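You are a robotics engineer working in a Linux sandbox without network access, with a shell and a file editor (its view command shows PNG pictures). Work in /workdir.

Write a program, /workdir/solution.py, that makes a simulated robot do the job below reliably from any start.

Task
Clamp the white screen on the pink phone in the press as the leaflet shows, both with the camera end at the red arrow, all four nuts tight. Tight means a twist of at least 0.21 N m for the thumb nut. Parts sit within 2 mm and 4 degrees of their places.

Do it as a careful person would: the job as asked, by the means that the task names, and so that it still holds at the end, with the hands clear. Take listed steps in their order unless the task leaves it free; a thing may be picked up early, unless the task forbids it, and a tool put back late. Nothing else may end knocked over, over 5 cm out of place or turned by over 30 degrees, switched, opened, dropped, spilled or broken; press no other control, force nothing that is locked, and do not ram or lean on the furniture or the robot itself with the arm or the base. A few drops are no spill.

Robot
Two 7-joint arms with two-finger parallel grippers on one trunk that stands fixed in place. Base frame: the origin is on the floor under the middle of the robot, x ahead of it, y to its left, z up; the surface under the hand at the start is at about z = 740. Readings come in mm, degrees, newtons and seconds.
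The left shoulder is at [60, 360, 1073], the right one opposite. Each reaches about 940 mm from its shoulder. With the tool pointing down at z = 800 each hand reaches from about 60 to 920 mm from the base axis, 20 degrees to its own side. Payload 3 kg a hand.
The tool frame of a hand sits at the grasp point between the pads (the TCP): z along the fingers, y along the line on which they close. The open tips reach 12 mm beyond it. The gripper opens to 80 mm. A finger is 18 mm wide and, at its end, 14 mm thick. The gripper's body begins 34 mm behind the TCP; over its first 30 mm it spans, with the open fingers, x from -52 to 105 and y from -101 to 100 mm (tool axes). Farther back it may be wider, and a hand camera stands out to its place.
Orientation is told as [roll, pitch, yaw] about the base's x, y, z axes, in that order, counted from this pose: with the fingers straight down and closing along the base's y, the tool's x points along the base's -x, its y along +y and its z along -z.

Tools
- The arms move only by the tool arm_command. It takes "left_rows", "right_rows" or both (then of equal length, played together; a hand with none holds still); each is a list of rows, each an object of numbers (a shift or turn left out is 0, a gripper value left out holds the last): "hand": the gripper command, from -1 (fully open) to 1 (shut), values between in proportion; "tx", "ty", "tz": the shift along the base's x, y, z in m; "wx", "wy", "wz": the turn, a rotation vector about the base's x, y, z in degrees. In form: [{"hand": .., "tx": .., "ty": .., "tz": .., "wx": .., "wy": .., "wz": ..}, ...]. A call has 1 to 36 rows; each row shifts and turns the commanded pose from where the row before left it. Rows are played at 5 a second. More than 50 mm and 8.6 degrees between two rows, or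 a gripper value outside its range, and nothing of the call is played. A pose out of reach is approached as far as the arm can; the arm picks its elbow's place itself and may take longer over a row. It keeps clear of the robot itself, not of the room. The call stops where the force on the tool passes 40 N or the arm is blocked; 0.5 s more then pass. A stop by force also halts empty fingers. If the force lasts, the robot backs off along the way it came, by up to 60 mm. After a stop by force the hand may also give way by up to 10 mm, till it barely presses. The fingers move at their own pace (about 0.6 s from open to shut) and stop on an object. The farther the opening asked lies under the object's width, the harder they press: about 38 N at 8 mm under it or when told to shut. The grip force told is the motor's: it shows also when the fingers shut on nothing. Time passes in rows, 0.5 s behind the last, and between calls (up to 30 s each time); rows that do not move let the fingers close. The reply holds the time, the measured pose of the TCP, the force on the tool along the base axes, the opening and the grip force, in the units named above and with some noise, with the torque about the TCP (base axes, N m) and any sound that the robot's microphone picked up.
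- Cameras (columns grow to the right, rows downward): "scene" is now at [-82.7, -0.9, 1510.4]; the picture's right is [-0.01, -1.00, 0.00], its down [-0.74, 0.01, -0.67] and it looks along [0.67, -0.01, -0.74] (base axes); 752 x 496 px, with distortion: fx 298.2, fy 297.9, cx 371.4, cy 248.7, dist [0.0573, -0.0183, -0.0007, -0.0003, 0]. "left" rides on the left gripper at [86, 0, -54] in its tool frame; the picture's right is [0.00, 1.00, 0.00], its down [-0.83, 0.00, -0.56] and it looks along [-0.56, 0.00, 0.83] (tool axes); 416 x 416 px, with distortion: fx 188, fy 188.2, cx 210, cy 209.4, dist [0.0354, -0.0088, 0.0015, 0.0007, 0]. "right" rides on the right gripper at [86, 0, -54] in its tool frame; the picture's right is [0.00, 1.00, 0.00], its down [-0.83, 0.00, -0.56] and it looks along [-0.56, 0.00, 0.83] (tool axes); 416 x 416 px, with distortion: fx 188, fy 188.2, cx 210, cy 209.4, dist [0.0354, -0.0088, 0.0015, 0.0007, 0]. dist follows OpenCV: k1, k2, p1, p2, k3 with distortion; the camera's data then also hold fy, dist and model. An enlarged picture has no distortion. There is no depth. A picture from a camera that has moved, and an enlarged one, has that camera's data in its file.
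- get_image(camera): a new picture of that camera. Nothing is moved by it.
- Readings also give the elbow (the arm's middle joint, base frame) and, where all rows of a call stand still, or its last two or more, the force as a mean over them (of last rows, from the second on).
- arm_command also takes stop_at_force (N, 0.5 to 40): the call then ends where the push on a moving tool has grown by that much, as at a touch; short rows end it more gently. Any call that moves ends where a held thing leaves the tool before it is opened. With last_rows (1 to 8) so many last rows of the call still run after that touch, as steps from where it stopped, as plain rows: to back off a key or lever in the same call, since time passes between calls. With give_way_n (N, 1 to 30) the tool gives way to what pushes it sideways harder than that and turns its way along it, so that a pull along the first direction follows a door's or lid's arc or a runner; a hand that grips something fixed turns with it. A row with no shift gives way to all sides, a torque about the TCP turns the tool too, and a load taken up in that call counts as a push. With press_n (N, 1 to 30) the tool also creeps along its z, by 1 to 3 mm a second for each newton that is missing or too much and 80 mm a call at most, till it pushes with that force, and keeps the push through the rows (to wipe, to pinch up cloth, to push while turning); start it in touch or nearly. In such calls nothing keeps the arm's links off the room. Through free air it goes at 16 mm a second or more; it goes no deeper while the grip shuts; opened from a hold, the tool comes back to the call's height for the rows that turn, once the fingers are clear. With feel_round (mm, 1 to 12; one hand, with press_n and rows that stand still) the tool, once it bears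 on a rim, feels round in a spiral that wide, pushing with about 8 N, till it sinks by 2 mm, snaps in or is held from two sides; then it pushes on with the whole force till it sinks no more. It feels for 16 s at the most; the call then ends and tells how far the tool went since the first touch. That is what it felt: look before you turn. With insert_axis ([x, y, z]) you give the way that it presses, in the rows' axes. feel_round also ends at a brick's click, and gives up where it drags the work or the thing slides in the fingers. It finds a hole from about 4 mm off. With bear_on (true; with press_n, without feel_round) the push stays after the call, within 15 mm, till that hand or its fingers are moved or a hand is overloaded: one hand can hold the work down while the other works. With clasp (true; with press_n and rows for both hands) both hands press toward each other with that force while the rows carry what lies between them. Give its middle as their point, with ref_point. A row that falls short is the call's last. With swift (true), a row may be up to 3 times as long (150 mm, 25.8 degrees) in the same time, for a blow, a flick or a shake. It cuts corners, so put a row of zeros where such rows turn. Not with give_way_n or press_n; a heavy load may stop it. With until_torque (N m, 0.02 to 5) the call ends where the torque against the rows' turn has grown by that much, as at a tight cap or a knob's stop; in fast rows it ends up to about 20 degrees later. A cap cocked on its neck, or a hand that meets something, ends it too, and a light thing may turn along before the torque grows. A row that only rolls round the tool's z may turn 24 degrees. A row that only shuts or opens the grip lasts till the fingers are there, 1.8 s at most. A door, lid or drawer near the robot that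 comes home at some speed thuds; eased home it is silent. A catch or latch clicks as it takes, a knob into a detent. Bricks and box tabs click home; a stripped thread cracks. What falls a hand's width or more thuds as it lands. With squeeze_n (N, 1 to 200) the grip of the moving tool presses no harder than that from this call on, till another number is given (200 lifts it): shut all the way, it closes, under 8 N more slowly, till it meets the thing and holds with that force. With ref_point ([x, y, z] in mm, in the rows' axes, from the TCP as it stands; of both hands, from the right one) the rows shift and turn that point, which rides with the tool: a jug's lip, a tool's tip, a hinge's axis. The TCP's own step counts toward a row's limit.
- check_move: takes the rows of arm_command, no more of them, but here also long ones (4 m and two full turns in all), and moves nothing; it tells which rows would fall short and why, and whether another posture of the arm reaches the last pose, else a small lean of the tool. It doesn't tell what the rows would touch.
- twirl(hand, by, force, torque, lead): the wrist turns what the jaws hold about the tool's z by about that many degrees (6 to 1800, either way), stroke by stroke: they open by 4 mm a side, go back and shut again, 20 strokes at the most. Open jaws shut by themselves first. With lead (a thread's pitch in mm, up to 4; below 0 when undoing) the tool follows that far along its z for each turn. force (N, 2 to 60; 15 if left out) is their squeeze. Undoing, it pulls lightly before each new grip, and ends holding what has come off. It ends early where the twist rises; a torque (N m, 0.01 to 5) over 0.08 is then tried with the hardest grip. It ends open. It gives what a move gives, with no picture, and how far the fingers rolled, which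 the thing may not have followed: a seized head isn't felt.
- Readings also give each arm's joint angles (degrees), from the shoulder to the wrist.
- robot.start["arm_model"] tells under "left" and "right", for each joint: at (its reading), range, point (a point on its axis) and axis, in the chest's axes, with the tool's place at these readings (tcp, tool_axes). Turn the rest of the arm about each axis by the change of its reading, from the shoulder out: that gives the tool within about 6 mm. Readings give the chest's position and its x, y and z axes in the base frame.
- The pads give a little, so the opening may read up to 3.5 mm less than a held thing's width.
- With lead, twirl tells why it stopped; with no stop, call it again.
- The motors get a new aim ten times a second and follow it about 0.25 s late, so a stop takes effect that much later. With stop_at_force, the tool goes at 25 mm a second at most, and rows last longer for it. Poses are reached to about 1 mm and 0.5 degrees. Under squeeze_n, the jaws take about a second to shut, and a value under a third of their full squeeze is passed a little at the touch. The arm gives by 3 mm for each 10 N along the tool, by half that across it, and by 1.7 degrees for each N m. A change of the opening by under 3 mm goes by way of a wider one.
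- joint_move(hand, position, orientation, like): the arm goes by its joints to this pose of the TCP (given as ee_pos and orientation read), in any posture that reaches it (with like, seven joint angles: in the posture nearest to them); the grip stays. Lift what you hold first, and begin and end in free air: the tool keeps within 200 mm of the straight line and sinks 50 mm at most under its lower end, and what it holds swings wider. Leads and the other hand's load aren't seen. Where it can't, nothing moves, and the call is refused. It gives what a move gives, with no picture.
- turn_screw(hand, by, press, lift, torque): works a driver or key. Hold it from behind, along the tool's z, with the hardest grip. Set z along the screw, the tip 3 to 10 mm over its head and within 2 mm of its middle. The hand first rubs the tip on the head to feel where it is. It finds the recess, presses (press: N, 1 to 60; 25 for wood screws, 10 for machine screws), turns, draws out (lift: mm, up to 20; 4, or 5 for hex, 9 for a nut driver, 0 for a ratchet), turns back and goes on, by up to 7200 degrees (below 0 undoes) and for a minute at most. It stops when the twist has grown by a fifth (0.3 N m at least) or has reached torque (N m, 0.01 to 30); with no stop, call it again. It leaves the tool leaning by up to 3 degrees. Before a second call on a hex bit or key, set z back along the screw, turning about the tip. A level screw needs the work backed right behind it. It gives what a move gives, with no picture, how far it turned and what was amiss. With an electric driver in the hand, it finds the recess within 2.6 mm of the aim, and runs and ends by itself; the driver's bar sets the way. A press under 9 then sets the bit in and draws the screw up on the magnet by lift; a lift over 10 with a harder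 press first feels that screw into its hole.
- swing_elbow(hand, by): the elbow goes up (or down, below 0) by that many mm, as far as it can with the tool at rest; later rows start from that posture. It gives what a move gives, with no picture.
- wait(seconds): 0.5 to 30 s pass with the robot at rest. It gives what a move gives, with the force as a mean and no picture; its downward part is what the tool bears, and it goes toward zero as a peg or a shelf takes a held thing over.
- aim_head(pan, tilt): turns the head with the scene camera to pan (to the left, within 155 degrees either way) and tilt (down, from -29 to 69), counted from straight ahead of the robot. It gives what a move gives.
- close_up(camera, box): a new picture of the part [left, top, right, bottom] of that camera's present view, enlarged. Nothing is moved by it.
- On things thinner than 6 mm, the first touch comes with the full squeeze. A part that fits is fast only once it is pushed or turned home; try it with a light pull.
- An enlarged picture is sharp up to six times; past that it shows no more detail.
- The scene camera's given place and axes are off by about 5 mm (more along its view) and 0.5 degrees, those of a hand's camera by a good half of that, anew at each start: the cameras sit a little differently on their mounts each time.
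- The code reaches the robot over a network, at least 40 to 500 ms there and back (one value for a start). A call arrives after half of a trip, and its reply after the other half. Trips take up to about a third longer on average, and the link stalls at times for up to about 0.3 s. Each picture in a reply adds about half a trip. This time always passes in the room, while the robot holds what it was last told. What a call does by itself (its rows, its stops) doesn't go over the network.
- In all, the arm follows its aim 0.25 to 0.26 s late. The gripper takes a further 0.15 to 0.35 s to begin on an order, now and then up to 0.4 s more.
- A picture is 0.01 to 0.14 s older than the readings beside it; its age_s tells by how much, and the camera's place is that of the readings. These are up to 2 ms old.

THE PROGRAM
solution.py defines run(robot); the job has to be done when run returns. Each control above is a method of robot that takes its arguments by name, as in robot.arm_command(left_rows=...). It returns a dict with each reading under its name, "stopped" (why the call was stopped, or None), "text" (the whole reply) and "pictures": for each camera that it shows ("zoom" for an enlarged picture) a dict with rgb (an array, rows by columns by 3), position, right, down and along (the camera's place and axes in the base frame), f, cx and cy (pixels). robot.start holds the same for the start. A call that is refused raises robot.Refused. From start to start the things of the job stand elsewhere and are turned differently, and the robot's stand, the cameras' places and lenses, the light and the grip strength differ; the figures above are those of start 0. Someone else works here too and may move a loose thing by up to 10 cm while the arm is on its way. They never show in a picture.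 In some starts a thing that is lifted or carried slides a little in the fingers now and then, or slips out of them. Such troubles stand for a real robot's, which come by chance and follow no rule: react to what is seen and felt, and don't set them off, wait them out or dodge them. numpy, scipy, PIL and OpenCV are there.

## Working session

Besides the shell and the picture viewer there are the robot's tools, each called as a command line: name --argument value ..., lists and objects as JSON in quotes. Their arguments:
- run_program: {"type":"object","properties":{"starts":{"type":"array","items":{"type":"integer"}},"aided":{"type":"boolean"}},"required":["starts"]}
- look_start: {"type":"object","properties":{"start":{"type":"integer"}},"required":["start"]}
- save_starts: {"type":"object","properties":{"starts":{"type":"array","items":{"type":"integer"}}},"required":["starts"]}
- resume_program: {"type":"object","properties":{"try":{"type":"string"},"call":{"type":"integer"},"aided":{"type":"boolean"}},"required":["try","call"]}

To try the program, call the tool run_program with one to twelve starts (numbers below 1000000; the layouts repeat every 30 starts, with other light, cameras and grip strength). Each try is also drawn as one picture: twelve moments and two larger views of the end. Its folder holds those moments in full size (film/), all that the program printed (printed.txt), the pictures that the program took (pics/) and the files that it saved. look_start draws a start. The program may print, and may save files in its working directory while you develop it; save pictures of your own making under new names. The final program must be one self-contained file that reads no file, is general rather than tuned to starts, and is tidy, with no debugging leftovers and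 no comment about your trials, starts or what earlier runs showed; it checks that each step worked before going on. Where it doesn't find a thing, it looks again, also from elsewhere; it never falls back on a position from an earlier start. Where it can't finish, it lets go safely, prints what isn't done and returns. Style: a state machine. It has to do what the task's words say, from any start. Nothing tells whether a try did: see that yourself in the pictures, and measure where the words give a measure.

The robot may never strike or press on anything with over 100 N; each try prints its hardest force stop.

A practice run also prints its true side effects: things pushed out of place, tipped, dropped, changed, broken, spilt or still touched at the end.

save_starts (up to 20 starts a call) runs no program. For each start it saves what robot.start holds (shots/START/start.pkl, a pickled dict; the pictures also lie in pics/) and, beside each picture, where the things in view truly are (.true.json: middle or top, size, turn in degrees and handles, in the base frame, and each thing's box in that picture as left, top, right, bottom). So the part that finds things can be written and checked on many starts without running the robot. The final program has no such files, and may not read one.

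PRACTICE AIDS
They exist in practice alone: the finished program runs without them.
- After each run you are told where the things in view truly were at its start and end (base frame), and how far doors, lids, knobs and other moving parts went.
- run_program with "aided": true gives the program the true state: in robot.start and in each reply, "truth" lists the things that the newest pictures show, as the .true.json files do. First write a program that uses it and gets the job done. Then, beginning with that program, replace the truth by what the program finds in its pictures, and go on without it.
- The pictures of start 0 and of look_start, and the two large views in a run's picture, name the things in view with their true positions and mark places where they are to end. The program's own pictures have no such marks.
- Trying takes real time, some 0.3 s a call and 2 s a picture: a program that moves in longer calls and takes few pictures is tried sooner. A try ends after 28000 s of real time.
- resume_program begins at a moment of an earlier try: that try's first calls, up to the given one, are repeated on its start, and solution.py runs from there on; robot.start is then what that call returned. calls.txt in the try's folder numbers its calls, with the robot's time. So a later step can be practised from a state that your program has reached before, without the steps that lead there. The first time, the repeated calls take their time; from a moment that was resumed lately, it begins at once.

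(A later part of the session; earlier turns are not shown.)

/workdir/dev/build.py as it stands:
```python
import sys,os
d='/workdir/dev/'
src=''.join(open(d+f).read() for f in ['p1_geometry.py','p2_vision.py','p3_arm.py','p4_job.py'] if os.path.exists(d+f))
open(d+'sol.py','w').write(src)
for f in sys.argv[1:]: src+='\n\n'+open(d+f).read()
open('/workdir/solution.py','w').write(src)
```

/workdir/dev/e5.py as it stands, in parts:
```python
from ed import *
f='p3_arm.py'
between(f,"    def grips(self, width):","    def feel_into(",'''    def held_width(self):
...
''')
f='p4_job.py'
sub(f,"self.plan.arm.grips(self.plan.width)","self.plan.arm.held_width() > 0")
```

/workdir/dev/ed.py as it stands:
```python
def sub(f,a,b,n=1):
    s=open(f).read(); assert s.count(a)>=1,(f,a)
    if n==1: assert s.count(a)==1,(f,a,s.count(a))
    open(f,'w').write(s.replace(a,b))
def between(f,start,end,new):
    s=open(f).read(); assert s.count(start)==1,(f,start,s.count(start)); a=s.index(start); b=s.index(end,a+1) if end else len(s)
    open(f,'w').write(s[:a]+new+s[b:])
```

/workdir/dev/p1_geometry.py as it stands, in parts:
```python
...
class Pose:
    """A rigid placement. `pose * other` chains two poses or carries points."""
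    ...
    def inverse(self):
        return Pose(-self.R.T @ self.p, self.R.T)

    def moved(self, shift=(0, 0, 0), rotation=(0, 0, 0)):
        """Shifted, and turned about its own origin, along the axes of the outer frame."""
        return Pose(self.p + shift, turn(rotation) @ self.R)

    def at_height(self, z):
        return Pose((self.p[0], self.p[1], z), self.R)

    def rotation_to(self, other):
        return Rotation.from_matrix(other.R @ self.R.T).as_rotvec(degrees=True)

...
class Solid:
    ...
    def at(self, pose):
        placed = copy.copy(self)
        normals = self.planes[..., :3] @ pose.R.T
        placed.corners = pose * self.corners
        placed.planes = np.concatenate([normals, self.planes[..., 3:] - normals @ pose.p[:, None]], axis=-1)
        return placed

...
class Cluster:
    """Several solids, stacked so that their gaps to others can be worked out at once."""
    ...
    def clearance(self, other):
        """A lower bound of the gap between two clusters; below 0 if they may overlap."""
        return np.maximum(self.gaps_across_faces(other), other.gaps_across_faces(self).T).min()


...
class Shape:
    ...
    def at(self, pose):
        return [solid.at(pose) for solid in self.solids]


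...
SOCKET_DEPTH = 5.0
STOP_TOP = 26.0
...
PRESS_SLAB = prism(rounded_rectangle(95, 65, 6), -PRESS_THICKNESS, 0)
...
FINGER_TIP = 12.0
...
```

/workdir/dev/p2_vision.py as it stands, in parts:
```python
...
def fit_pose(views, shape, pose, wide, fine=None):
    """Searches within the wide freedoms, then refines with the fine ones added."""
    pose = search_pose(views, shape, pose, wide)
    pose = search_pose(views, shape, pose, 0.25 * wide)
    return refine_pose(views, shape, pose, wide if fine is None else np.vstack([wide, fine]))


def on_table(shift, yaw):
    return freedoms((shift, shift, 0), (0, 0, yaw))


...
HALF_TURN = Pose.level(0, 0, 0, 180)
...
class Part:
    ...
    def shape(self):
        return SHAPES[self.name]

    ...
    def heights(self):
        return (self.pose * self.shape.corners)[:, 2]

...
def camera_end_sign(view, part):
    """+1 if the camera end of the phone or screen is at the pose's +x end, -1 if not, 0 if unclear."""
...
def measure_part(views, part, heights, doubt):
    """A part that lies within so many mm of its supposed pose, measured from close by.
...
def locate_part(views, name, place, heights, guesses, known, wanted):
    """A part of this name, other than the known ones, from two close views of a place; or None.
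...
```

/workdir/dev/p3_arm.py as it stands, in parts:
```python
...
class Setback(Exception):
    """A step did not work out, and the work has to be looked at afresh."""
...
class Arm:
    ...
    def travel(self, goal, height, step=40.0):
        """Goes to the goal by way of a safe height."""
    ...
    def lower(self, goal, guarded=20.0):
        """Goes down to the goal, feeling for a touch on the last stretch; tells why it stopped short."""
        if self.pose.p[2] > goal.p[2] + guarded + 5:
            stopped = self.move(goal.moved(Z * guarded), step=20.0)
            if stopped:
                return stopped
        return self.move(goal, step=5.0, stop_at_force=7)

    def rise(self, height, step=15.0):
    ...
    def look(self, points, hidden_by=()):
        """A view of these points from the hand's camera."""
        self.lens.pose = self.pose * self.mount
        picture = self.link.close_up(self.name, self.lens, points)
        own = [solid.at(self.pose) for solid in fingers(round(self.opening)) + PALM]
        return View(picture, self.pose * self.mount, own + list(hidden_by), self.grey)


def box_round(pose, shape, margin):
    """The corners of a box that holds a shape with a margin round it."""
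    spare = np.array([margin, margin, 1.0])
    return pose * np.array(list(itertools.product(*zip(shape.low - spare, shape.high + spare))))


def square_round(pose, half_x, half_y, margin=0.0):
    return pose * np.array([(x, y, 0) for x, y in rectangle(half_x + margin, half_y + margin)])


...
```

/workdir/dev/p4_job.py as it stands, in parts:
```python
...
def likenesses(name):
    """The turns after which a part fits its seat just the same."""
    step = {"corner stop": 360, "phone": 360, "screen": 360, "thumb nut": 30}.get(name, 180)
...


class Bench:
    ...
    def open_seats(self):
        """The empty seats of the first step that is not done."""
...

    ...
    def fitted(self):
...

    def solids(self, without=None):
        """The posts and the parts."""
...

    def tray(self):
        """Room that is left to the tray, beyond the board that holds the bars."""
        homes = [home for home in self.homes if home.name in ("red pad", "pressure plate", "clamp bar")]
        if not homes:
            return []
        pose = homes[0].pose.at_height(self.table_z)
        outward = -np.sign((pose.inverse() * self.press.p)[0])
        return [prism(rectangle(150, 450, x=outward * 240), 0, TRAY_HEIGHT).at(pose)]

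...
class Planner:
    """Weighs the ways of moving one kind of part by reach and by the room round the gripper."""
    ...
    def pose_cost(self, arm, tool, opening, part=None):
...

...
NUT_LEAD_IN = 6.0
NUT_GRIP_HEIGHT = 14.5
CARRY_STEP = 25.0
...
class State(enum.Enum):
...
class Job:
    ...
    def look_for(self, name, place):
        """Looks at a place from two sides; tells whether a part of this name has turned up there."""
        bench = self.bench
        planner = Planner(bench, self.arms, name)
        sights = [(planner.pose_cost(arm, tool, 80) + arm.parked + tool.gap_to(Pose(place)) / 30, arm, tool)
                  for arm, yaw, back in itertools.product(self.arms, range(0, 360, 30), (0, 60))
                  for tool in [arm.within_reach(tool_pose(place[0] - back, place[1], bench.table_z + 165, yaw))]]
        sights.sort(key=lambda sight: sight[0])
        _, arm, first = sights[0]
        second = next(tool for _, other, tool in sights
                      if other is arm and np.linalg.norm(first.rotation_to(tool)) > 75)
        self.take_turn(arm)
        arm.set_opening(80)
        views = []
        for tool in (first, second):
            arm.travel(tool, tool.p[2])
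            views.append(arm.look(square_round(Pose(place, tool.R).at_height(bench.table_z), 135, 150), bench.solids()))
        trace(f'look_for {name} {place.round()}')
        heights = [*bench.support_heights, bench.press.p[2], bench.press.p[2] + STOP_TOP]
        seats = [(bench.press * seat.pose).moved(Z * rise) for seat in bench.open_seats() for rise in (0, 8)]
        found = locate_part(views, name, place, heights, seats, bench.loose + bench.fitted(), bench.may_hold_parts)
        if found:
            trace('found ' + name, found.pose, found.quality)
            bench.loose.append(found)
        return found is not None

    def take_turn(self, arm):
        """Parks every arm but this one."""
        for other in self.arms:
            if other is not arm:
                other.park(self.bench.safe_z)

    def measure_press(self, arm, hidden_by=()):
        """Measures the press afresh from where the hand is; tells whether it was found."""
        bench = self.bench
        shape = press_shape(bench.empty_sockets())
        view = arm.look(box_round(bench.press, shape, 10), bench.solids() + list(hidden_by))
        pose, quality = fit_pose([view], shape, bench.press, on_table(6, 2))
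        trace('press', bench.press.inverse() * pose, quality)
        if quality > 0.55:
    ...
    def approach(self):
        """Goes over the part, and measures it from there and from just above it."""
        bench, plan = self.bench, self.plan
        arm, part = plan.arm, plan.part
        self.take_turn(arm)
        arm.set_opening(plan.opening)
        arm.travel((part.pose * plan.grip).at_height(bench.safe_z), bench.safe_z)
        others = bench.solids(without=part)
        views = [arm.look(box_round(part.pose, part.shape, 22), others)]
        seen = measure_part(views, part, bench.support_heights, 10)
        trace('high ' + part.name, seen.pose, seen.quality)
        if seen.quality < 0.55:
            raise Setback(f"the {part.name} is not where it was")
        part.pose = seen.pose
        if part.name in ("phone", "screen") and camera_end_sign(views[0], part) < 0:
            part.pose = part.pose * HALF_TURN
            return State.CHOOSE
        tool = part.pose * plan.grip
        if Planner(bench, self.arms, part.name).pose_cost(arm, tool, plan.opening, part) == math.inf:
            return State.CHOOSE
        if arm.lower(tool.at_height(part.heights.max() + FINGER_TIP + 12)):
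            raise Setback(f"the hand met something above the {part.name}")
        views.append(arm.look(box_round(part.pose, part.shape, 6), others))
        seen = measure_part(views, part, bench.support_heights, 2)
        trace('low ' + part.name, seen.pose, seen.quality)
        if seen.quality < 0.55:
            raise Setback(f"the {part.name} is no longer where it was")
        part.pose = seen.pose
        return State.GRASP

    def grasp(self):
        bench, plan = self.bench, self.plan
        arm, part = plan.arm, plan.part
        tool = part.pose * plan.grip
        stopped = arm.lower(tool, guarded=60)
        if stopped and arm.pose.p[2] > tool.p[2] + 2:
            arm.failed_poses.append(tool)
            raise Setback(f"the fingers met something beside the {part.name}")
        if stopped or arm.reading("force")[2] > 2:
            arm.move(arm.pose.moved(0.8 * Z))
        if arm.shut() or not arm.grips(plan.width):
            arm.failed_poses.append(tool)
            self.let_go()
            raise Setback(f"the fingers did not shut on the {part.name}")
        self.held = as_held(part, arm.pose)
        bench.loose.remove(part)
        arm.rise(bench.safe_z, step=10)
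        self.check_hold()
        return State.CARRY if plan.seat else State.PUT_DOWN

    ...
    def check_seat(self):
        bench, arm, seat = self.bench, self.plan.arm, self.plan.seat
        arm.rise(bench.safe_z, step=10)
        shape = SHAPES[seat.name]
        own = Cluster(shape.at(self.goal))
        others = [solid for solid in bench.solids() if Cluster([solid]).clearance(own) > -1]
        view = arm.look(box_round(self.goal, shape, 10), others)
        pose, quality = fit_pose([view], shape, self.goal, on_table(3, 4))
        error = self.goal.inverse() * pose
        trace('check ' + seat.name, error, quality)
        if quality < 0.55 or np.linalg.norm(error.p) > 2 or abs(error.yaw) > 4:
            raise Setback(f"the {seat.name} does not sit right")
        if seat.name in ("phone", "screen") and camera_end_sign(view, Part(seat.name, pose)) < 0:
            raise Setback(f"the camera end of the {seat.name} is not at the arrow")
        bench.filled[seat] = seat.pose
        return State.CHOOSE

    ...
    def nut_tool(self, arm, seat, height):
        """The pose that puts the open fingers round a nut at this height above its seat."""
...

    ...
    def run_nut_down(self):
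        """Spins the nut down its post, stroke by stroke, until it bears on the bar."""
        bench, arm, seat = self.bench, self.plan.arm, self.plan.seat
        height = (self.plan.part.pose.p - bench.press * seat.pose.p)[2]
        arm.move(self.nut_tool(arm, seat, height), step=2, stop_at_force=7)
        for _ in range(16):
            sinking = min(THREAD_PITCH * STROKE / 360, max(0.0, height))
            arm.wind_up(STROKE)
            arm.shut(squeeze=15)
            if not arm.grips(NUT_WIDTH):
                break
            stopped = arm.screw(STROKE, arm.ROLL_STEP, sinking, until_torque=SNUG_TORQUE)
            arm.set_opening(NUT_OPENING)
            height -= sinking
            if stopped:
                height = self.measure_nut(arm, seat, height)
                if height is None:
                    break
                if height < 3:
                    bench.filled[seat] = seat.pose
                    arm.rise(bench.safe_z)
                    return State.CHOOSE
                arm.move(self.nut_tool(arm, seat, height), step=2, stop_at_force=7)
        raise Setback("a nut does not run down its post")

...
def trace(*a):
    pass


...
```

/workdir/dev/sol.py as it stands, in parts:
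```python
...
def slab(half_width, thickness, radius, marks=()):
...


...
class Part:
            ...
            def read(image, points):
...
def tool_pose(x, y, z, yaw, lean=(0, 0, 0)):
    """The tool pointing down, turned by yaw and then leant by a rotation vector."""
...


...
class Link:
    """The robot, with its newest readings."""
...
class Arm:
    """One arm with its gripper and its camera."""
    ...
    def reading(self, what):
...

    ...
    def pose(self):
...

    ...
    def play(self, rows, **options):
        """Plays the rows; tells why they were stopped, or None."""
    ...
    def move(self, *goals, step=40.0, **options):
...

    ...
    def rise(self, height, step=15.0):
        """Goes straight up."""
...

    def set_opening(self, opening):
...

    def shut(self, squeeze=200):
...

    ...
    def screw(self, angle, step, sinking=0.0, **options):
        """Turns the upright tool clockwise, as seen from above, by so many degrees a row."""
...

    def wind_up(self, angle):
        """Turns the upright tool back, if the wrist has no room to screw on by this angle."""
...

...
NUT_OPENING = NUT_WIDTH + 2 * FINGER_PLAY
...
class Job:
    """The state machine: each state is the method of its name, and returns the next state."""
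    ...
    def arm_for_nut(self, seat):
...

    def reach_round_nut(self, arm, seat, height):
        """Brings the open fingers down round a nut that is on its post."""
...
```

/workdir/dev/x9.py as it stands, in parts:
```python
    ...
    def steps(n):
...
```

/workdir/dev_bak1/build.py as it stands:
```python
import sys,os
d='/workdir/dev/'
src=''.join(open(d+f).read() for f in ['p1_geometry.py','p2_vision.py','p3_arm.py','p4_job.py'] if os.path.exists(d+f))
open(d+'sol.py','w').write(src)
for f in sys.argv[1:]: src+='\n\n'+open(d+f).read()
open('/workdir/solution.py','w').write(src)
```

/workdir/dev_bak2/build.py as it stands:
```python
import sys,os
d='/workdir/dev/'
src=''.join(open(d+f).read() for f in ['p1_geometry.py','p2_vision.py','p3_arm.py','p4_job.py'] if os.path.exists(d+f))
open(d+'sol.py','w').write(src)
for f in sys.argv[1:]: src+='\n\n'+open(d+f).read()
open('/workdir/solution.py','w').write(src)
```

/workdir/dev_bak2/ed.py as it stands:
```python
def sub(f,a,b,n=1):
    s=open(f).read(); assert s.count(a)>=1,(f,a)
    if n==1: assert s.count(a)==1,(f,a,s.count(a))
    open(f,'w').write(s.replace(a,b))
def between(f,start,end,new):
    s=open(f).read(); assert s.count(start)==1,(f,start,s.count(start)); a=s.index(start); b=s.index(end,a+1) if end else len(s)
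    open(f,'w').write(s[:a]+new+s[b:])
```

```bash
cd /workdir/runs; grep -n -m3 'twists' 025_start12/printed.txt | cut -c1-300;  grep -n -m2 'twists' 025_start13/printed.txt | cut -c1-300; n=$(grep -n -m1 '== tighten' 025_start12/printed.txt | cut -d: -f1); sed -n "$((n-12)),$((n+22))p" 025_start12/printed.txt | cut -c1-230
```

```text
792:# twists [0.29, 0.24, 0.21, 0.33, 0.36, 0.21, 0.26, 0.13, 0.25, 0.16, 0.13, 0.13, 0.1, 0.12, 0.12, 0.12, 0.03, 0.01, -0.05, -0.04]  
817:# twists [0.25, 0.08, 0.19, 0.17, 0.08, -0.03, 0.07, 0.06, 0.03, -0.08, -0.02, -0.09, -0.09, -0.14, -0.1, -0.11, 0.14, 0.25, 0.24, 0.26]  
842:# twists [0.13, 0.21, 0.19, 0.19, 0.17, 0.05, 0.01, -0.07, 0.03, 0.03, 0.0, 0.02, -0.02, -0.04, -0.1, -0.07, 0.02, 0.29, 0.25, 0.3]  
721:# twists [0.19, 0.18, 0.33, 0.38, 0.42]  
755:# twists [0.29, 0.31, 0.35, 0.16, 0.23, 0.23, 0.16, 0.11, 0.14, 0.11, 0.11, 0.11, 0.09, 0.05, -0.11, -0.14, -0.11, -0.16, -0.13, -0.11]  
   arm_c r  1157.3 [763.3, -50.9, 810.4] [0.0, -0.2, -152.1] F [0.2, 0.6, 0.3] Tz 0.03 w 36.5 0.0 j7 -169.4  
   arm_c r {'squeeze_n': 15} 1159.4 [763.1, -50.6, 810.4] [0.0, -0.2, -152.2] F [0.0, -0.9, 0.5] Tz -0.03 w 27.2 12.2 j7 -169.2  
   arm_c r {'until_torque': 0.13} 1162.7 [762.6, -50.8, 809.2] [0.2, 0.2, -72.4] F [1.6, 4.7, -1.1] Tz -0.02 w 25.9 12.6 j7 93.0  
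   arm_c r  1165.2 [762.6, -50.8, 809.2] [0.2, 0.2, -72.8] F [0.0, 0.6, 0.0] Tz -0.01 w 36.6 0.1 j7 93.4  
   arm_c r  1168.5 [762.3, -51.5, 809.1] [0.0, 0.1, -151.4] F [0.0, 0.5, -0.2] Tz -0.01 w 36.6 0.0 j7 -170.0  
   arm_c r {'squeeze_n': 15} 1170.3 [762.2, -51.2, 809.0] [0.0, 0.1, -151.5] F [-1.2, -1.5, -0.3] Tz -0.03 w 27.2 12.8 j7 -169.9  
   arm_c r {'until_torque': 0.13} 1173.6 [763.6, -52.1, 808.2] [0.0, -0.2, -59.2] F [2.2, -0.3, 0.6] Tz 0.06 w 26.0 12.7 j7 80.5 row 13 (right hand): the torque grew by the amount asked 
   arm_c r  1175.0 [762.6, -51.4, 808.3] [0.0, -0.2, -59.2] F [-0.4, -0.4, 0.4] Tz 0.01 w 36.5 0.1 j7 80.6  
  [shot 97]
# nut [0.2 0.2 0.8] yaw 8.3 tilt 0.0 q0.79
   arm_c r  1177.4 [763.1, -51.1, 863.6] [0.0, -0.2, -59.2] F [0.1, 0.8, -0.6] Tz 0.02 w 36.5 0.1 j7 80.7  
== choose [1852s real, 136 cpu]
== tighten [1852s real, 136 cpu]
   arm_c r  1178.7 [763.1, -51.1, 863.2] [0.0, -0.2, -59.2] F [-0.8, -1.2, 0.7] Tz 0.02 w 36.5 0.0 j7 80.7  
   arm_c r  1181.6 [762.0, -51.0, 863.3] [-0.1, 0.3, 0.0] F [-0.2, 0.3, 0.5] Tz -0.01 w 36.5 0.0 j7 25.4  
  [shot 98]
# press [ 0.2 -0.5  0. ] yaw -0.0 tilt 0.0 q0.73
   arm_c r  1183.4 [763.2, -51.7, 833.5] [0.4, -0.1, 0.0] F [0.3, 1.0, -0.3] Tz 0.0 w 36.5 0.1 j7 25.2  
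   arm_c r {'stop_at_force': 7} 1185.7 [762.1, -50.3, 809.6] [-0.1, -0.1, 0.0] F [0.3, 0.0, 0.1] Tz 0.01 w 36.5 0.0 j7 25.6  
   arm_c r  1187.1 [763.0, -50.6, 809.8] [-0.4, 0.0, 58.0] F [-0.1, 1.1, -0.2] Tz 0.01 w 36.5 0.0 j7 -28.2  
   arm_c r {'squeeze_n': 200} 1188.6 [762.8, -50.5, 809.5] [-0.3, 0.0, 58.0] F [-1.5, -0.4, 0.9] Tz 0.07 w 27.5 21.2 j7 -28.2  
   arm_c r {'until_torque': 0.13} 1191.8 [762.9, -50.7, 809.4] [-0.1, 0.2, 29.6] F [0.0, -1.1, -0.2] Tz -0.18 w 25.6 20.7 j7 -2.0 row 11 (right hand): the torque grew by the amount asked 
   arm_c r  1192.9 [762.9, -50.6, 809.4] [-0.1, 0.3, 28.5] F [-0.9, -0.4, 0.8] Tz 0.29 w 25.6 20.8 j7 -1.0  
   arm_c r  1193.9 [762.9, -50.7, 809.4] [0.0, 0.3, 26.5] F [-0.8, -0.3, -0.9] Tz 0.24 w 25.6 21.0 j7 0.8  
   arm_c r  1195.0 [762.9, -50.7, 809.4] [0.0, 0.3, 24.6] F [0.4, -0.8, 0.6] Tz 0.21 w 25.6 21.1 j7 2.5  
   arm_c r  1196.1 [762.9, -50.7, 809.4] [0.0, 0.2, 22.3] F [0.5, 1.3, -0.3] Tz 0.33 w 25.8 20.8 j7 4.6  
   arm_c r  1197.1 [762.9, -50.7, 809.4] [0.0, 0.2, 20.4] F [0.5, 0.5, 0.1] Tz 0.36 w 26.2 20.4 j7 6.4  
   arm_c r  1198.2 [762.9, -50.7, 809.4] [0.0, 0.2, 18.4] F [2.1, 1.1, 0.5] Tz 0.21 w 26.6 20.9 j7 8.2  
   arm_c r  1199.2 [762.9, -50.7, 809.4] [0.0, 0.2, 16.5] F [-0.5, -0.2, 0.6] Tz 0.26 w 26.3 20.6 j7 10.0  
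   arm_c r  1200.3 [762.9, -50.7, 809.4] [0.0, 0.2, 14.4] F [0.3, -0.6, 0.9] Tz 0.13 w 27.1 21.0 j7 11.9  
   arm_c r  1201.4 [762.9, -50.7, 809.4] [0.0, 0.2, 12.4] F [-1.1, 0.0, 0.0] Tz 0.25 w 26.8 20.9 j7 13.7  
   arm_c r  1202.4 [762.9, -50.7, 809.4] [0.0, 0.2, 10.3] F [-0.2, -0.3, -0.5] Tz 0.16 w 27.0 21.2 j7 15.7  
   arm_c r  1203.5 [762.8, -50.7, 809.4] [0.0, 0.2, 8.0] F [-1.7, -1.2, 1.8] Tz 0.13 w 27.1 21.1 j7 17.9  
   arm_c r  1204.6 [762.8, -50.7, 809.4] [0.0, 0.2, 6.2] F [0.6, 0.2, -0.1] Tz 0.13 w 27.2 20.9 j7 19.5  
   arm_c r  1205.6 [762.8, -50.8, 809.4] [0.0, 0.2, 4.2] F [-1.6, -1.1, 2.0] Tz 0.1 w 27.4 21.2 j7 21.3  
```

```bash
cd /workdir/runs; for r in 025_start10 025_start12 025_start13 023_start3 023_start4; do echo $r; grep -A7 '== tighten' $r/printed.txt | grep -A2 '^# press' | grep -v -e '^--' | cut -c1-100 | head -0; awk '/== tighten/{f=1} f&&/stop_at_force/{print prev; print; f=0} {prev=$0}' $r/printed.txt | cut -c1-110 | head -10; grep '^calib' $r/printed.txt | tail -1; done
```

```text
025_start10
   arm_c r  1172.6 [761.8, -50.5, 833.9] [0.2, 0.0, 0.0] F [-1.0, 0.7, 0.0] Tz -0.02 w 37.2 0.2 j7 23.4  
   arm_c r {'stop_at_force': 7} 1175.1 [761.9, -51.8, 809.2] [-0.3, -0.1, 0.0] F [0.4, 0.2, -0.6] Tz -0.01 w 3
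   arm_c r  1228.3 [667.1, 7.9, 834.0] [-0.2, 0.0, 0.2] F [0.1, -0.7, -0.6] Tz 0.0 w 37.1 0.1 j7 31.5  
   arm_c r {'stop_at_force': 7} 1230.8 [665.0, 9.2, 808.4] [-0.2, 0.0, 0.2] F [0.0, 0.4, -0.3] Tz 0.01 w 37.1 
   arm_c r  1443.1 [763.4, 8.8, 832.9] [0.1, 0.3, 0.1] F [-0.3, -0.7, 0.1] Tz 0.0 w 36.8 0.0 j7 28.1  
   arm_c r {'stop_at_force': 7} 1445.5 [761.4, 10.8, 809.7] [-0.2, -0.3, 0.1] F [0.1, 0.0, -0.7] Tz 0.03 w 36.
   arm_c r  1482.3 [668.0, -50.0, 834.6] [-0.1, 0.0, 0.2] F [-0.1, -0.6, 0.4] Tz -0.02 w 37.1 0.1 j7 27.8  
   arm_c r {'stop_at_force': 7} 1484.8 [667.0, -52.4, 806.6] [-0.1, 0.0, 0.2] F [0.4, -0.4, 0.4] Tz -0.03 w 37
   arm_c r  1569.1 [674.3, -44.2, 833.1] [-0.1, -0.2, -0.1] F [0.6, -0.5, -0.3] Tz 0.04 w 37.4 0.1 j7 30.1  
   arm_c r {'stop_at_force': 7} 1571.4 [676.1, -45.8, 808.8] [0.4, 0.0, -0.1] F [-0.2, 0.3, -0.2] Tz 0.01 w 37
calib left [ 0.71 -1.73 -2.66 -0.17  0.11  0.25 -2.28  1.19  1.69 -0.17] [714.92 -20.21 753.14] -90.16 521 0.158
025_start12
   arm_c r  1183.4 [763.2, -51.7, 833.5] [0.4, -0.1, 0.0] F [0.3, 1.0, -0.3] Tz 0.0 w 36.5 0.1 j7 25.2  
   arm_c r {'stop_at_force': 7} 1185.7 [762.1, -50.3, 809.6] [-0.1, -0.1, 0.0] F [0.3, 0.0, 0.1] Tz 0.01 w 36.
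   arm_c r  1429.7 [762.4, -50.7, 834.8] [0.0, 0.0, -0.2] F [-0.4, 0.3, 0.0] Tz 0.03 w 36.6 0.1 j7 25.1  
   arm_c r {'stop_at_force': 7} 1432.2 [761.2, -51.1, 809.7] [0.0, 0.0, 0.3] F [0.6, -0.1, 0.2] Tz 0.01 w 36.6
   arm_c r  1669.2 [763.6, -51.0, 834.2] [0.2, -0.4, -0.1] F [-0.5, 0.3, -0.4] Tz -0.02 w 36.8 0.0 j7 24.8  
   arm_c r {'stop_at_force': 7} 1671.5 [761.4, -50.8, 809.9] [-0.3, 0.3, -0.1] F [-0.4, 0.0, -0.7] Tz -0.02 w 
   arm_c r  1910.1 [761.6, -52.2, 836.8] [0.0, 0.2, -0.1] F [-1.1, -0.1, 0.0] Tz 0.02 w 36.9 0.1 j7 24.9  
   arm_c r {'stop_at_force': 7} 1912.6 [762.2, -51.0, 808.9] [0.0, -0.3, -0.1] F [0.1, -0.5, 1.1] Tz 0.0 w 36.
   arm_c r  2147.4 [762.5, -51.6, 834.6] [0.2, 0.2, 0.0] F [0.0, 0.2, 0.0] Tz 0.01 w 37.2 0.0 j7 24.8  
   arm_c r {'stop_at_force': 7} 2149.9 [762.3, -51.7, 808.6] [-0.1, -0.3, 0.0] F [-0.6, -1.0, 0.4] Tz -0.01 w 
calib left [-1.03 -3.72 -0.27  0.12  0.14  0.3  -3.53 -0.36 -1.96 -0.24] [715.01 -20.06 753.64] -90.21 529 0.159
025_start13
   arm_c l  1158.8 [662.1, -0.5, 836.0] [0.3, -0.2, 0.0] F [0.5, 0.1, 0.2] Tz 0.01 w 36.8 0.2 j7 34.3  
   arm_c l {'stop_at_force': 7} 1161.4 [663.8, -1.0, 808.4] [-0.1, 0.1, 0.0] F [0.6, -0.5, 0.8] Tz -0.02 w 36.
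   arm_c l  1180.7 [566.3, 58.4, 834.4] [-0.1, 0.2, 0.1] F [-0.3, -0.2, 0.0] Tz 0.02 w 36.3 0.0 j7 34.4  
   arm_c l {'stop_at_force': 7} 1183.0 [567.1, 58.3, 810.5] [0.3, 0.0, 0.2] F [-0.6, 0.3, -0.8] Tz -0.01 w 36.
   arm_c l  1230.5 [663.4, 58.2, 834.7] [0.2, 0.1, -0.1] F [-0.9, -0.5, -0.6] Tz 0.0 w 36.9 0.1 j7 30.3  
   arm_c l {'stop_at_force': 7} 1232.8 [663.5, 58.8, 809.1] [0.2, 0.0, -0.1] F [0.1, 0.1, 0.2] Tz -0.01 w 36.9
   arm_c l  1249.1 [566.5, -1.2, 833.7] [0.1, -0.3, 0.2] F [0.4, 0.0, -0.3] Tz -0.02 w 36.9 0.0 j7 40.6  
   arm_c l {'stop_at_force': 7} 1251.5 [566.0, -0.1, 810.6] [0.0, 0.2, -0.3] F [0.4, -1.0, 0.2] Tz 0.01 w 36.9
calib left [ 2.91  1.02 -3.63 -0.45 -0.16 -0.35  0.09  2.05  4.01  0.28] [614.93  29.73 753.75] -90.19 553 0.1
023_start3
   arm_c l  1092.6 [710.6, 0.2, 834.5] [0.2, 0.4, 0.0] F [-0.2, -0.6, 0.2] Tz -0.01 w 36.7 0.1 j7 30.1  
   arm_c l {'stop_at_force': 7} 1095.1 [714.3, -0.7, 809.4] [-0.1, -0.1, 0.0] F [-1.1, -0.3, -0.3] Tz -0.01 w 
   arm_c l  1130.8 [616.1, 59.4, 835.0] [0.2, 0.2, -0.1] F [-0.3, 1.8, -0.1] Tz 0.01 w 36.4 0.1 j7 30.2  
   arm_c l {'stop_at_force': 7} 1133.3 [616.7, 61.6, 810.2] [-0.1, -0.3, -0.1] F [0.3, -1.1, 0.3] Tz 0.0 w 36.
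   arm_c l  1149.6 [712.0, 58.8, 835.5] [0.0, -0.3, -0.2] F [-0.1, -0.1, 0.2] Tz 0.0 w 36.2 0.1 j7 26.1  
   arm_c l {'stop_at_force': 7} 1152.1 [711.7, 63.1, 810.1] [-0.1, 0.2, -0.2] F [1.1, 0.0, -0.2] Tz 0.0 w 36.2
   arm_c l  1187.1 [615.6, 0.6, 834.3] [-0.4, -0.1, 0.1] F [-0.4, 0.4, -0.6] Tz -0.01 w 36.5 0.1 j7 35.5  
   arm_c l {'stop_at_force': 7} 1189.4 [616.3, 0.0, 809.7] [0.2, 0.0, 0.1] F [-0.6, 0.4, -0.4] Tz 0.0 w 36.5 0
calib left [-0.74 -1.99 -3.59 -0.02 -0.05 -0.08 -3.7  -0.92  1.88  0.01] [665.17  29.88 754.13] -90.03 562 0.122
023_start4
   arm_c r  1079.9 [663.4, -1.4, 834.2] [0.1, -0.3, -0.1] F [0.4, -0.5, 0.5] Tz 0.03 w 36.8 0.1 j7 31.7  
   arm_c r {'stop_at_force': 7} 1082.1 [661.9, -1.7, 809.7] [0.1, 0.2, -0.2] F [-0.5, 0.4, 0.4] Tz 0.0 w 36.8 
   arm_c r  1099.5 [568.0, 58.2, 834.2] [0.1, 0.1, 0.0] F [-0.3, 0.4, 0.5] Tz -0.01 w 36.3 0.1 j7 41.5  
   arm_c r {'stop_at_force': 7} 1101.7 [566.9, 59.4, 809.3] [0.1, 0.1, 0.0] F [-0.4, 0.3, -0.7] Tz -0.01 w 36.
   arm_c r  1118.7 [662.6, 57.9, 835.1] [-0.2, 0.0, 0.0] F [0.9, 0.5, -0.4] Tz 0.0 w 36.5 0.0 j7 36.9  
   arm_c r {'stop_at_force': 7} 1121.1 [663.9, 58.8, 808.5] [0.3, 0.1, 0.0] F [0.0, 0.7, 0.5] Tz 0.0 w 36.5 0.
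   arm_c r  1149.1 [566.3, -0.3, 834.8] [-0.1, 0.0, 0.2] F [-0.1, -1.0, -0.7] Tz -0.02 w 36.7 0.0 j7 38.3  
   arm_c r {'stop_at_force': 7} 1151.5 [565.5, 1.6, 810.3] [0.3, 0.1, 0.2] F [-0.8, 0.6, 0.4] Tz 0.02 w 36.7 0
calib left [ 2.99 -2.75 -6.14 -0.18  0.08  0.36 -5.26  3.52  3.84 -0.26] [615.15  29.81 754.06] -90.31 569 0.09
```

```bash
cd /workdir/dev; cat > x10.py <<'EOF'
def run(robot):
    Link.call=_call
    link=Link(robot); arm=Arm(link,'left'); rng=np.random.default_rng(1)
    cmd=arm.pose.p.copy(); oc=link.call
    def call(control,**a):
        nonlocal cmd
        r=oc(control,**a)
        cmd=cmd+[1000*sum(row.get(k,0) for row in a['left_rows']) for k in ('tx','ty','tz')]
        return r
    link.call=call
    for i in range(14):
        g=tool_pose(680+rng.uniform(-60,60),60+rng.uniform(-60,60),900,rng.uniform(-60,20))
        out=[]
        arm.move(g.moved(25*Z)); out.append((arm.pose.p-g.p-25*Z,cmd-arm.pose.p))
        arm.move(g,step=5,stop_at_force=7); out.append((arm.pose.p-g.p,cmd-arm.pose.p))
        for k in range(3):
            arm.move(g,step=5,stop_at_force=7); out.append((arm.pose.p-g.p,cmd-arm.pose.p))
        print('E',' | '.join(f'{a.round(1)}' for a,b in out))
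        print('C',' | '.join(f'{b.round(1)}' for a,b in out))
EOF
python3 build.py dbg.py x10.py
```

```text
(no output)
```

run_program --starts '[0]' --aided true

```text
start 0: the program ran to its end; ended at 100 s after 70 calls; force stops 0; side effects: none; picture: runs/027_start0/film.png
truly, at the start (base frame, mm): corner stop middle [532.0, 54.0, 755.0], turned 84.0 degrees; corner stop middle [551.0, -94.0, 755.0], turned -130.0 degrees; corner stop middle [461.0, 97.0, 755.0], turned 145.0 degrees; corner stop middle [512.0, 1.0, 755.0], turned 175.0 degrees; black rubber pad middle [540.0, 185.0, 757.0], turned -90.0 degrees; pink phone body middle [640.0, 185.0, 759.0], turned -90.0 degrees; white phone screen middle [740.0, 185.0, 756.0], turned -90.0 degrees; red rubber pad middle [559.0, -220.0, 757.0], turned -91.0 degrees; pressure plate middle [654.0, -221.0, 760.0], turned -91.0 degrees; clamp bar middle [729.0, -222.0, 760.0], turned -91.0 degrees; clamp bar middle [784.0, -222.0, 760.0], turned -91.0 degrees; thumb nut middle [603.0, 73.0, 747.0], turned 0.0 degrees; thumb nut middle [561.0, -33.0, 747.0], turned 164.0 degrees; thumb nut middle [482.0, -101.0, 747.0], turned 77.0 degrees; thumb nut middle [604.0, -89.0, 747.0], turned -59.0 degrees; phone parts board middle [640.0, 185.0, 747.0], turned -90.0 degrees
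truly, at the end (base frame, mm): corner stop middle [532.0, 54.0, 755.0], turned 84.0 degrees; corner stop middle [551.0, -94.0, 755.0], turned -130.0 degrees; corner stop middle [461.0, 97.0, 755.0], turned 145.0 degrees; corner stop middle [512.0, 1.0, 755.0], turned 175.0 degrees; black rubber pad middle [540.0, 185.0, 757.0], turned -90.0 degrees; pink phone body middle [640.0, 185.0, 759.0], turned -90.0 degrees; white phone screen middle [740.0, 185.0, 756.0], turned -90.0 degrees; red rubber pad middle [559.0, -220.0, 757.0], turned -91.0 degrees; pressure plate middle [654.0, -221.0, 760.0], turned -91.0 degrees; clamp bar middle [729.0, -222.0, 760.0], turned -91.0 degrees; clamp bar middle [784.0, -222.0, 760.0], turned -91.0 degrees; thumb nut middle [603.0, 73.0, 747.0], turned 0.0 degrees; thumb nut middle [561.0, -33.0, 747.0], turned 164.0 degrees; thumb nut middle [482.0, -101.0, 747.0], turned 77.0 degrees; thumb nut middle [604.0, -89.0, 747.0], turned -59.0 degrees; phone parts board middle [640.0, 185.0, 747.0], turned -90.0 degrees
 [-0.4  0.6  0.5] | [ 0.2 -0.   0.2] | [-0.3 -0.1  0.4] | [-0.2  0.2  0.3]
E [-0.1  0.3  0.9] | [-0.  -0.  -0.2] | [-0.9  0.4  0.6] | [ 0.1 -0.7 -0.8] | [0.1 0.1 0.3]
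C [-0.1 -0.1 -0.6] | [-0.  -0.1 -0.4] | [ 0.9 -0.5 -1. ] | [ 0.8  0.3 -0.2] | [ 0.8  0.2 -0.5]
E [ 0.9  0.5 -0.2] | [-1.  -0.7 -1.3] | [-0.   0.4  0.7] | [ 0.1 -0.   0.4] | [ 0.1 -0.   0.4]
C [-0.1 -0.3 -0.3] | [0.9 0.4 1. ] | [ 1.  -0.   0.3] | [ 0.9 -0.  -0.1] | [ 0.8 -0.  -0.5]
E [ 0.5  0.6 -1.1] | [-0.2  0.4  0.7] | [-0.1 -0.7 -0.3] | [-0.1  0.5  0.8] | [-0.1 -0.5 -0.8]
C [ 0.3 -0.6  0.6] | [ 0.5 -1.  -0.1] | [ 0.6 -0.2  0.2] | [ 0.7 -0.7 -0.6] | [ 0.8 -0.2  0.2]
E [-0.8 -0.6 -0.1] | [ 1.   0.4 -0.5] | [ 0.2 -0.4  0.8] | [0.1 0.6 0. ] | [ 0.   0.6 -0.1]
C [1.6 0.4 0.3] | [0.6 0.  0.8] | [0.3 0.4 0. ] | [ 0.2 -0.1  0. ] | [ 0.2 -0.7  0.1]
E [ 1.3 -1.3  0.5] | [-1.8  0.4 -0.2] | [-0.  -0.3 -0.1] | [ 0.9  0.3 -0.1] | [-0.2 -0.9 -0.1]
C [-1.1  0.5 -0.4] | [ 0.7  0.1 -0.2] | [ 0.7  0.4 -0.1] | [-0.1  0.1  0. ] | [0.1 1.  0.1]
E [0.5 0.9 0.1] | [-1.2 -0.9 -0.1] | [-0.  -0.6  0.1] | [1.  1.3 0.2] | [-0.9 -0.2  1.1]
C [-0.4  0.1  0. ] | [0.8 0.9 0.1] | [0.8 1.5 0. ] | [-0.2  0.2 -0.2] | [ 0.8  0.4 -1.3]
E [ 0.3  1.  -1.2] | [ 0.3 -0.5 -0.7] | [ 0.6 -0.5  0.4] | [-1.  -0.3  0.3] | [-0.2  0.7  0.1]
C [ 0.5 -0.6 -0.1] | [ 0.2 -0.1  0.6] | [-0.3  0.4  0.2] | [ 0.7  0.8 -0.1] | [ 1.   0.1 -0.2]
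E [ 0.6 -0.1  0.2] | [ 0.6 -0.3 -0.9] | [-0.2  0.   0.5] | [-0.2  0.2  0.1] | [-0.2  0.1  0.2]
C [ 0.4  0.2 -0.4] | [-0.2  0.4  0.5] | [-0.   0.4  0. ] | [ 0.2  0.2 -0.1] | [ 0.4  0.1 -0.3]
E [0.2 0.7 0.4] | [-0.1 -0.5 -0.3] | [-0.3 -0.7  0. ] | [-0.2 -0.7  0. ] | [0.6 0.6 0.7]
C [ 0.2 -0.7 -0.7] | [ 0.3 -0.2 -0.4] | [ 0.7  0.5 -0.4] | [ 0.9  1.2 -0.4] | [ 0.3  0.6 -1.1]
E [-0.8  0.8  0.3] | [ 1.3 -0.2 -1.2] | [-1.1 -0.2  0.9] | [ 0.5  0.2 -0.8] | [ 0.6 -0.2  0.7]
C [ 1.2 -0.2 -1.4] | [-0.1 -0.  -0.2] | [ 1.   0.2 -1.1] | [ 0.5 -0.  -0.3] | [-0.   0.2 -1. ]
E [-1.3  1.   0.4] | [ 0.2 -0.7  0. ] | [-0.3 -0.4  0.2] | [-0.1  0.3 -0.5] | [-0.3 -0.6 -0.7]
C [ 1.3 -0.9 -1.4] | [ 1.1 -0.2 -1.4] | [ 1.4  0.2 -1.6] | [ 1.5 -0.2 -1.1] | [ 1.8  0.4 -0.4]
E [0.6 0.9 0.3] | [-0.5 -0.3  0. ] | [-0.4 -0.4  0.1] | [-0.2  0.1 -0.1] | [-0.1  0.1 -0.1]
C [ 1.1 -0.5 -0.7] | [ 1.6 -0.2 -0.7] | [ 1.9  0.3 -0.8] | [ 2.1  0.2 -0.7] | [ 2.1  0.1 -0.6]
E [1.6 0.1 0.2] | [-1.2  0.3 -0.3] | [-0.1  0.3 -0.5] | [ 0.4 -0.4  0.6] | [ 0.2 -0.6  0.2]
C [ 0.5 -0.  -0.8] | [ 1.7 -0.4 -0.5] | [ 1.8 -0.7  0. ] | [ 1.4 -0.3 -0.6] | [ 1.1  0.2 -0.8]
```

```bash
cd /workdir/dev; cp -r /workdir/dev /workdir/dev_bak3; cat > e7.py <<'EOF'
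from ed import *
f='p3_arm.py'
sub(f,'''        return self.move(goal, step=5.0, stop_at_force=7)
''','''        return self.settle(goal)

    def settle(self, goal):
        """Feels its way to a nearby goal, making up for any miss; tells why it stopped short."""
        for _ in range(3):
            stopped = self.move(goal, step=5.0, stop_at_force=7)
            if stopped or np.linalg.norm(self.pose.p - goal.p) < 1.3:
                break
        return stopped
''')
f='p4_job.py'
sub(f,'NUT_GRIP_HEIGHT = 14.5','NUT_GRIP_HEIGHT = 16.5')
sub(f,'''        arm.move(self.nut_tool(arm, seat, height), step=2, stop_at_force=7)
        for _''','''        arm.settle(self.nut_tool(arm, seat, height))
        for _''')
sub(f,'''                arm.move(self.nut_tool(arm, seat, height), step=2, stop_at_force=7)
''','''                arm.settle(self.nut_tool(arm, seat, height))
''')
# occluders
sub(f,'''    def tray(self):
''','''    def sight_screens(self, without=None):
        """What may hide a part from a camera."""
        return self.solids(without) + [PRESS_SLAB.at(self.press.moved(-Z))]

    def tray(self):
''')
between(f,'''        views = []
        for tool in (first, second):
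            arm.travel(tool, tool.p[2])''','''    def take_turn''','''        heights = [*bench.support_heights, bench.press.p[2], bench.press.p[2] + STOP_TOP]
        seats = [(bench.press * seat.pose).moved(Z * rise) for seat in bench.open_seats() for rise in (0, 8)]

        def locate(tools, field, guesses):
            views = []
            for tool in tools:
                arm.travel(tool, tool.p[2])
                views.append(arm.look(field(tool), bench.sight_screens()))
            trace(f'look_for {name} {place.round()}')
            return locate_part(views, name, place, heights, guesses, bench.loose + bench.fitted(), bench.may_hold_parts)

        found = locate((first, second),
                       lambda tool: square_round(Pose(place, tool.R).at_height(bench.table_z), 135, 150), seats)
        if found:
            trace('found ' + name, found.pose, found.quality)
            found = locate((second, first), lambda _: box_round(found.pose, found.shape, 15), [found.pose]) or found
            trace('found2 ' + name, found.pose, found.quality)
            bench.loose.append(found)
        return found is not None

''')
between(f,'''        others = bench.solids(without=part)
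        views = [arm.look(box_round(part.pose, part.shape, 22), others)]''','''    def grasp(self):''','''        views = []
        for margin, doubt in ((22, 10), (6, 2)):
            if views and arm.lower((part.pose * plan.grip).at_height(part.heights.max() + FINGER_TIP + 12)):
                raise Setback(f"the hand met something above the {part.name}")
            views.append(arm.look(box_round(part.pose, part.shape, margin), bench.sight_screens(without=part)))
            seen = measure_part(views, part, bench.support_heights, doubt)
            trace(('high ', 'low ')[len(views) - 1] + part.name, seen.pose, seen.quality)
            if seen.quality < 0.55:
                raise Setback(f"the {part.name} is not where it was")
            part.pose = min((seen.pose * likeness for likeness in likenesses(part.name)),
                            key=lambda pose: np.linalg.norm(part.pose.rotation_to(pose)))
            if part.name in ("phone", "screen") and camera_end_sign(views[0], part) < 0:
                part.pose = part.pose * HALF_TURN
                return State.CHOOSE
            tool = part.pose * plan.grip
            if Planner(bench, self.arms, part.name).pose_cost(arm, tool, plan.opening, part) == math.inf:
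                arm.failed_poses.append(tool)
                return State.CHOOSE
        return State.GRASP

''')
between(f,'''        own = Cluster(shape.at(self.goal))''','''        trace('check ''','''        in_press = bench.press.inverse() * self.goal
        self.measure_press(arm, shape.at(self.goal))
        goal = bench.press * in_press
        own = Cluster(shape.at(goal))
        others = [solid for solid in bench.sight_screens()
                  if Cluster([solid]).clearance(own) > -SOCKET_DEPTH]
        view = arm.look(box_round(goal, shape, 10), others)
        pose, quality = fit_pose([view], shape, goal, on_table(3, 4))
        error = goal.inverse() * pose
''')
EOF
grep -n "clearance(own)" p4_job.py
```

```text
763:        others = [solid for solid in bench.solids() if Cluster([solid]).clearance(own) > -1]
```

```bash
cd /workdir/dev; python3 - <<'EOF'
s=open('e7.py').read()
s=s.replace('''        others = [solid for solid in bench.sight_screens()
                  if Cluster([solid]).clearance(own) > -SOCKET_DEPTH]
        view = arm.look(box_round(goal, shape, 10), others)
''','''        others = [solid for solid in bench.solids() if Cluster([solid]).clearance(own) > -1]
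        view = arm.look(box_round(goal, shape, 10), others + [bench.slab()])
''')
s=s.replace('''    def sight_screens(self, without=None):
        """What may hide a part from a camera."""
        return self.solids(without) + [PRESS_SLAB.at(self.press.moved(-Z))]
''','''    def slab(self):
        """The body of the press, so far as it hides things."""
        return PRESS_SLAB.at(self.press.moved(-Z))
''')
s=s.replace('bench.sight_screens())','bench.solids() + [bench.slab()])').replace('''            views.append(arm.look(box_round(part.pose, part.shape, margin), bench.sight_screens(without=part)))''','''            views.append(arm.look(box_round(part.pose, part.shape, margin), others))''')
s=s.replace("""'''        views = []
        for margin, doubt""","""'''        others, views = bench.solids(without=part) + [bench.slab()], []
        for margin, doubt""")
s=s.replace('''                arm.failed_poses.append(tool)
                return State.CHOOSE
''','''                arm.failed_poses.append(tool)
                arm.rise(bench.safe_z)
                return State.CHOOSE
''')
open('e7.py','w').write(s)
EOF
python3 e7.py; cat > x11.py <<'EOF'
def _tighten(self):
    bench=self.bench; link=self.link
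    Link.call=_call
    for k,i in enumerate((0,2,1,3)):
        seat=bench.steps[-1][i]; arm=self.arm_for_nut(seat)
        self.reach_round_nut(arm,seat,0)
        def yaw():
            r=link.robot.get_image(camera=arm.name)
            n=[t for t in r['truth'] if 'nut' in t['name'] and np.hypot(*(np.array(t['centre'][:2])-arm.pose.p[:2]))<12]
            return n[0]['yaw'] if n else None
        def T(): return arm.reading('ft_torque')[2]
        def still(n=4): arm.play([arm.STILL]*n); return T()
        def step(a=2): arm.play([{'wz':-a}]+[arm.STILL]*4); return T()
        def show(tag):
            t=T(); print('X',k,tag[:70],'| tool',arm.reading('orientation')[2],'Tz',t,'still',still(),still(),'w',arm.opening,arm.reading('grasp_force'),'nut',yaw(),flush=True)
        def regrip(room=100):
            arm.set_opening(NUT_OPENING); arm.wind_up(room); arm.shut()
        show('open')
        arm.shut(); arm.screw(-45,5); show('undone')
        regrip(130); out=[]; hits=0
        for j in range(45 if k==0 else 30):
            t=step(2 if j>4 else 5); out.append((t,yaw() if j%2 or t>.1 else '')); hits+=t>.1
            if k and hits>=3: break
        print('X',k,'sweep',' '.join(f'{a}:{b}' for a,b in out),flush=True)
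        if k==0: tries=[(36,1.5,5),(36,1.5,5),(60,4,5),(60,8,5),(60,8,5),(70,23.5,5)]
        if k==2: tries=[(45,3,.3)]*3+[(45,3,.4)]*2
        if k==3: tries=[(64,8,.3)]*3+[(64,8,.4)]*2
        if k==1:
            for tq in (.25,.3,.3,.4):
                arm.set_opening(NUT_OPENING)
                r=link.call('twirl',hand=arm.name,by=120,torque=tq,lead=1.25); print('X',r['t'],r['stopped'],[l for l in r['text'].split('\n') if 'twi' in l or 'roll' in l]); show(f'twirl {tq}')
        else:
            for a,s,u in tries:
                regrip(); st=arm.screw(a,s,until_torque=u); show(f'{a} {s} {u} {st}')
        regrip(); print('X',k,'proof',[step() for _ in range(16)],yaw(),flush=True)
        arm.set_opening(NUT_OPENING); arm.rise(bench.safe_z); self.tight.add(seat)
    return State.FINISH
Job.tighten=_tighten
EOF
python3 build.py dbg.py x11.py; python3 -c "import sol"; python3 -m pyflakes sol.py 2>/dev/null; sed -n '/def approach/,/def grasp/p' p4_job.py
```

```text
    def approach(self):
        """Goes over the part, and measures it from there and from just above it."""
        bench, plan = self.bench, self.plan
        arm, part = plan.arm, plan.part
        self.take_turn(arm)
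        arm.set_opening(plan.opening)
        arm.travel((part.pose * plan.grip).at_height(bench.safe_z), bench.safe_z)
        others, views = bench.solids(without=part) + [bench.slab()], []
        for margin, doubt in ((22, 10), (6, 2)):
            if views and arm.lower((part.pose * plan.grip).at_height(part.heights.max() + FINGER_TIP + 12)):
                raise Setback(f"the hand met something above the {part.name}")
            views.append(arm.look(box_round(part.pose, part.shape, margin), others))
            seen = measure_part(views, part, bench.support_heights, doubt)
            trace(('high ', 'low ')[len(views) - 1] + part.name, seen.pose, seen.quality)
            if seen.quality < 0.55:
                raise Setback(f"the {part.name} is not where it was")
            part.pose = min((seen.pose * likeness for likeness in likenesses(part.name)),
                            key=lambda pose: np.linalg.norm(part.pose.rotation_to(pose)))
            if part.name in ("phone", "screen") and camera_end_sign(views[0], part) < 0:
                part.pose = part.pose * HALF_TURN
                return State.CHOOSE
            tool = part.pose * plan.grip
            if Planner(bench, self.arms, part.name).pose_cost(arm, tool, plan.opening, part) == math.inf:
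                arm.failed_poses.append(tool)
                arm.rise(bench.safe_z)
                return State.CHOOSE
        return State.GRASP

    def grasp(self):
```

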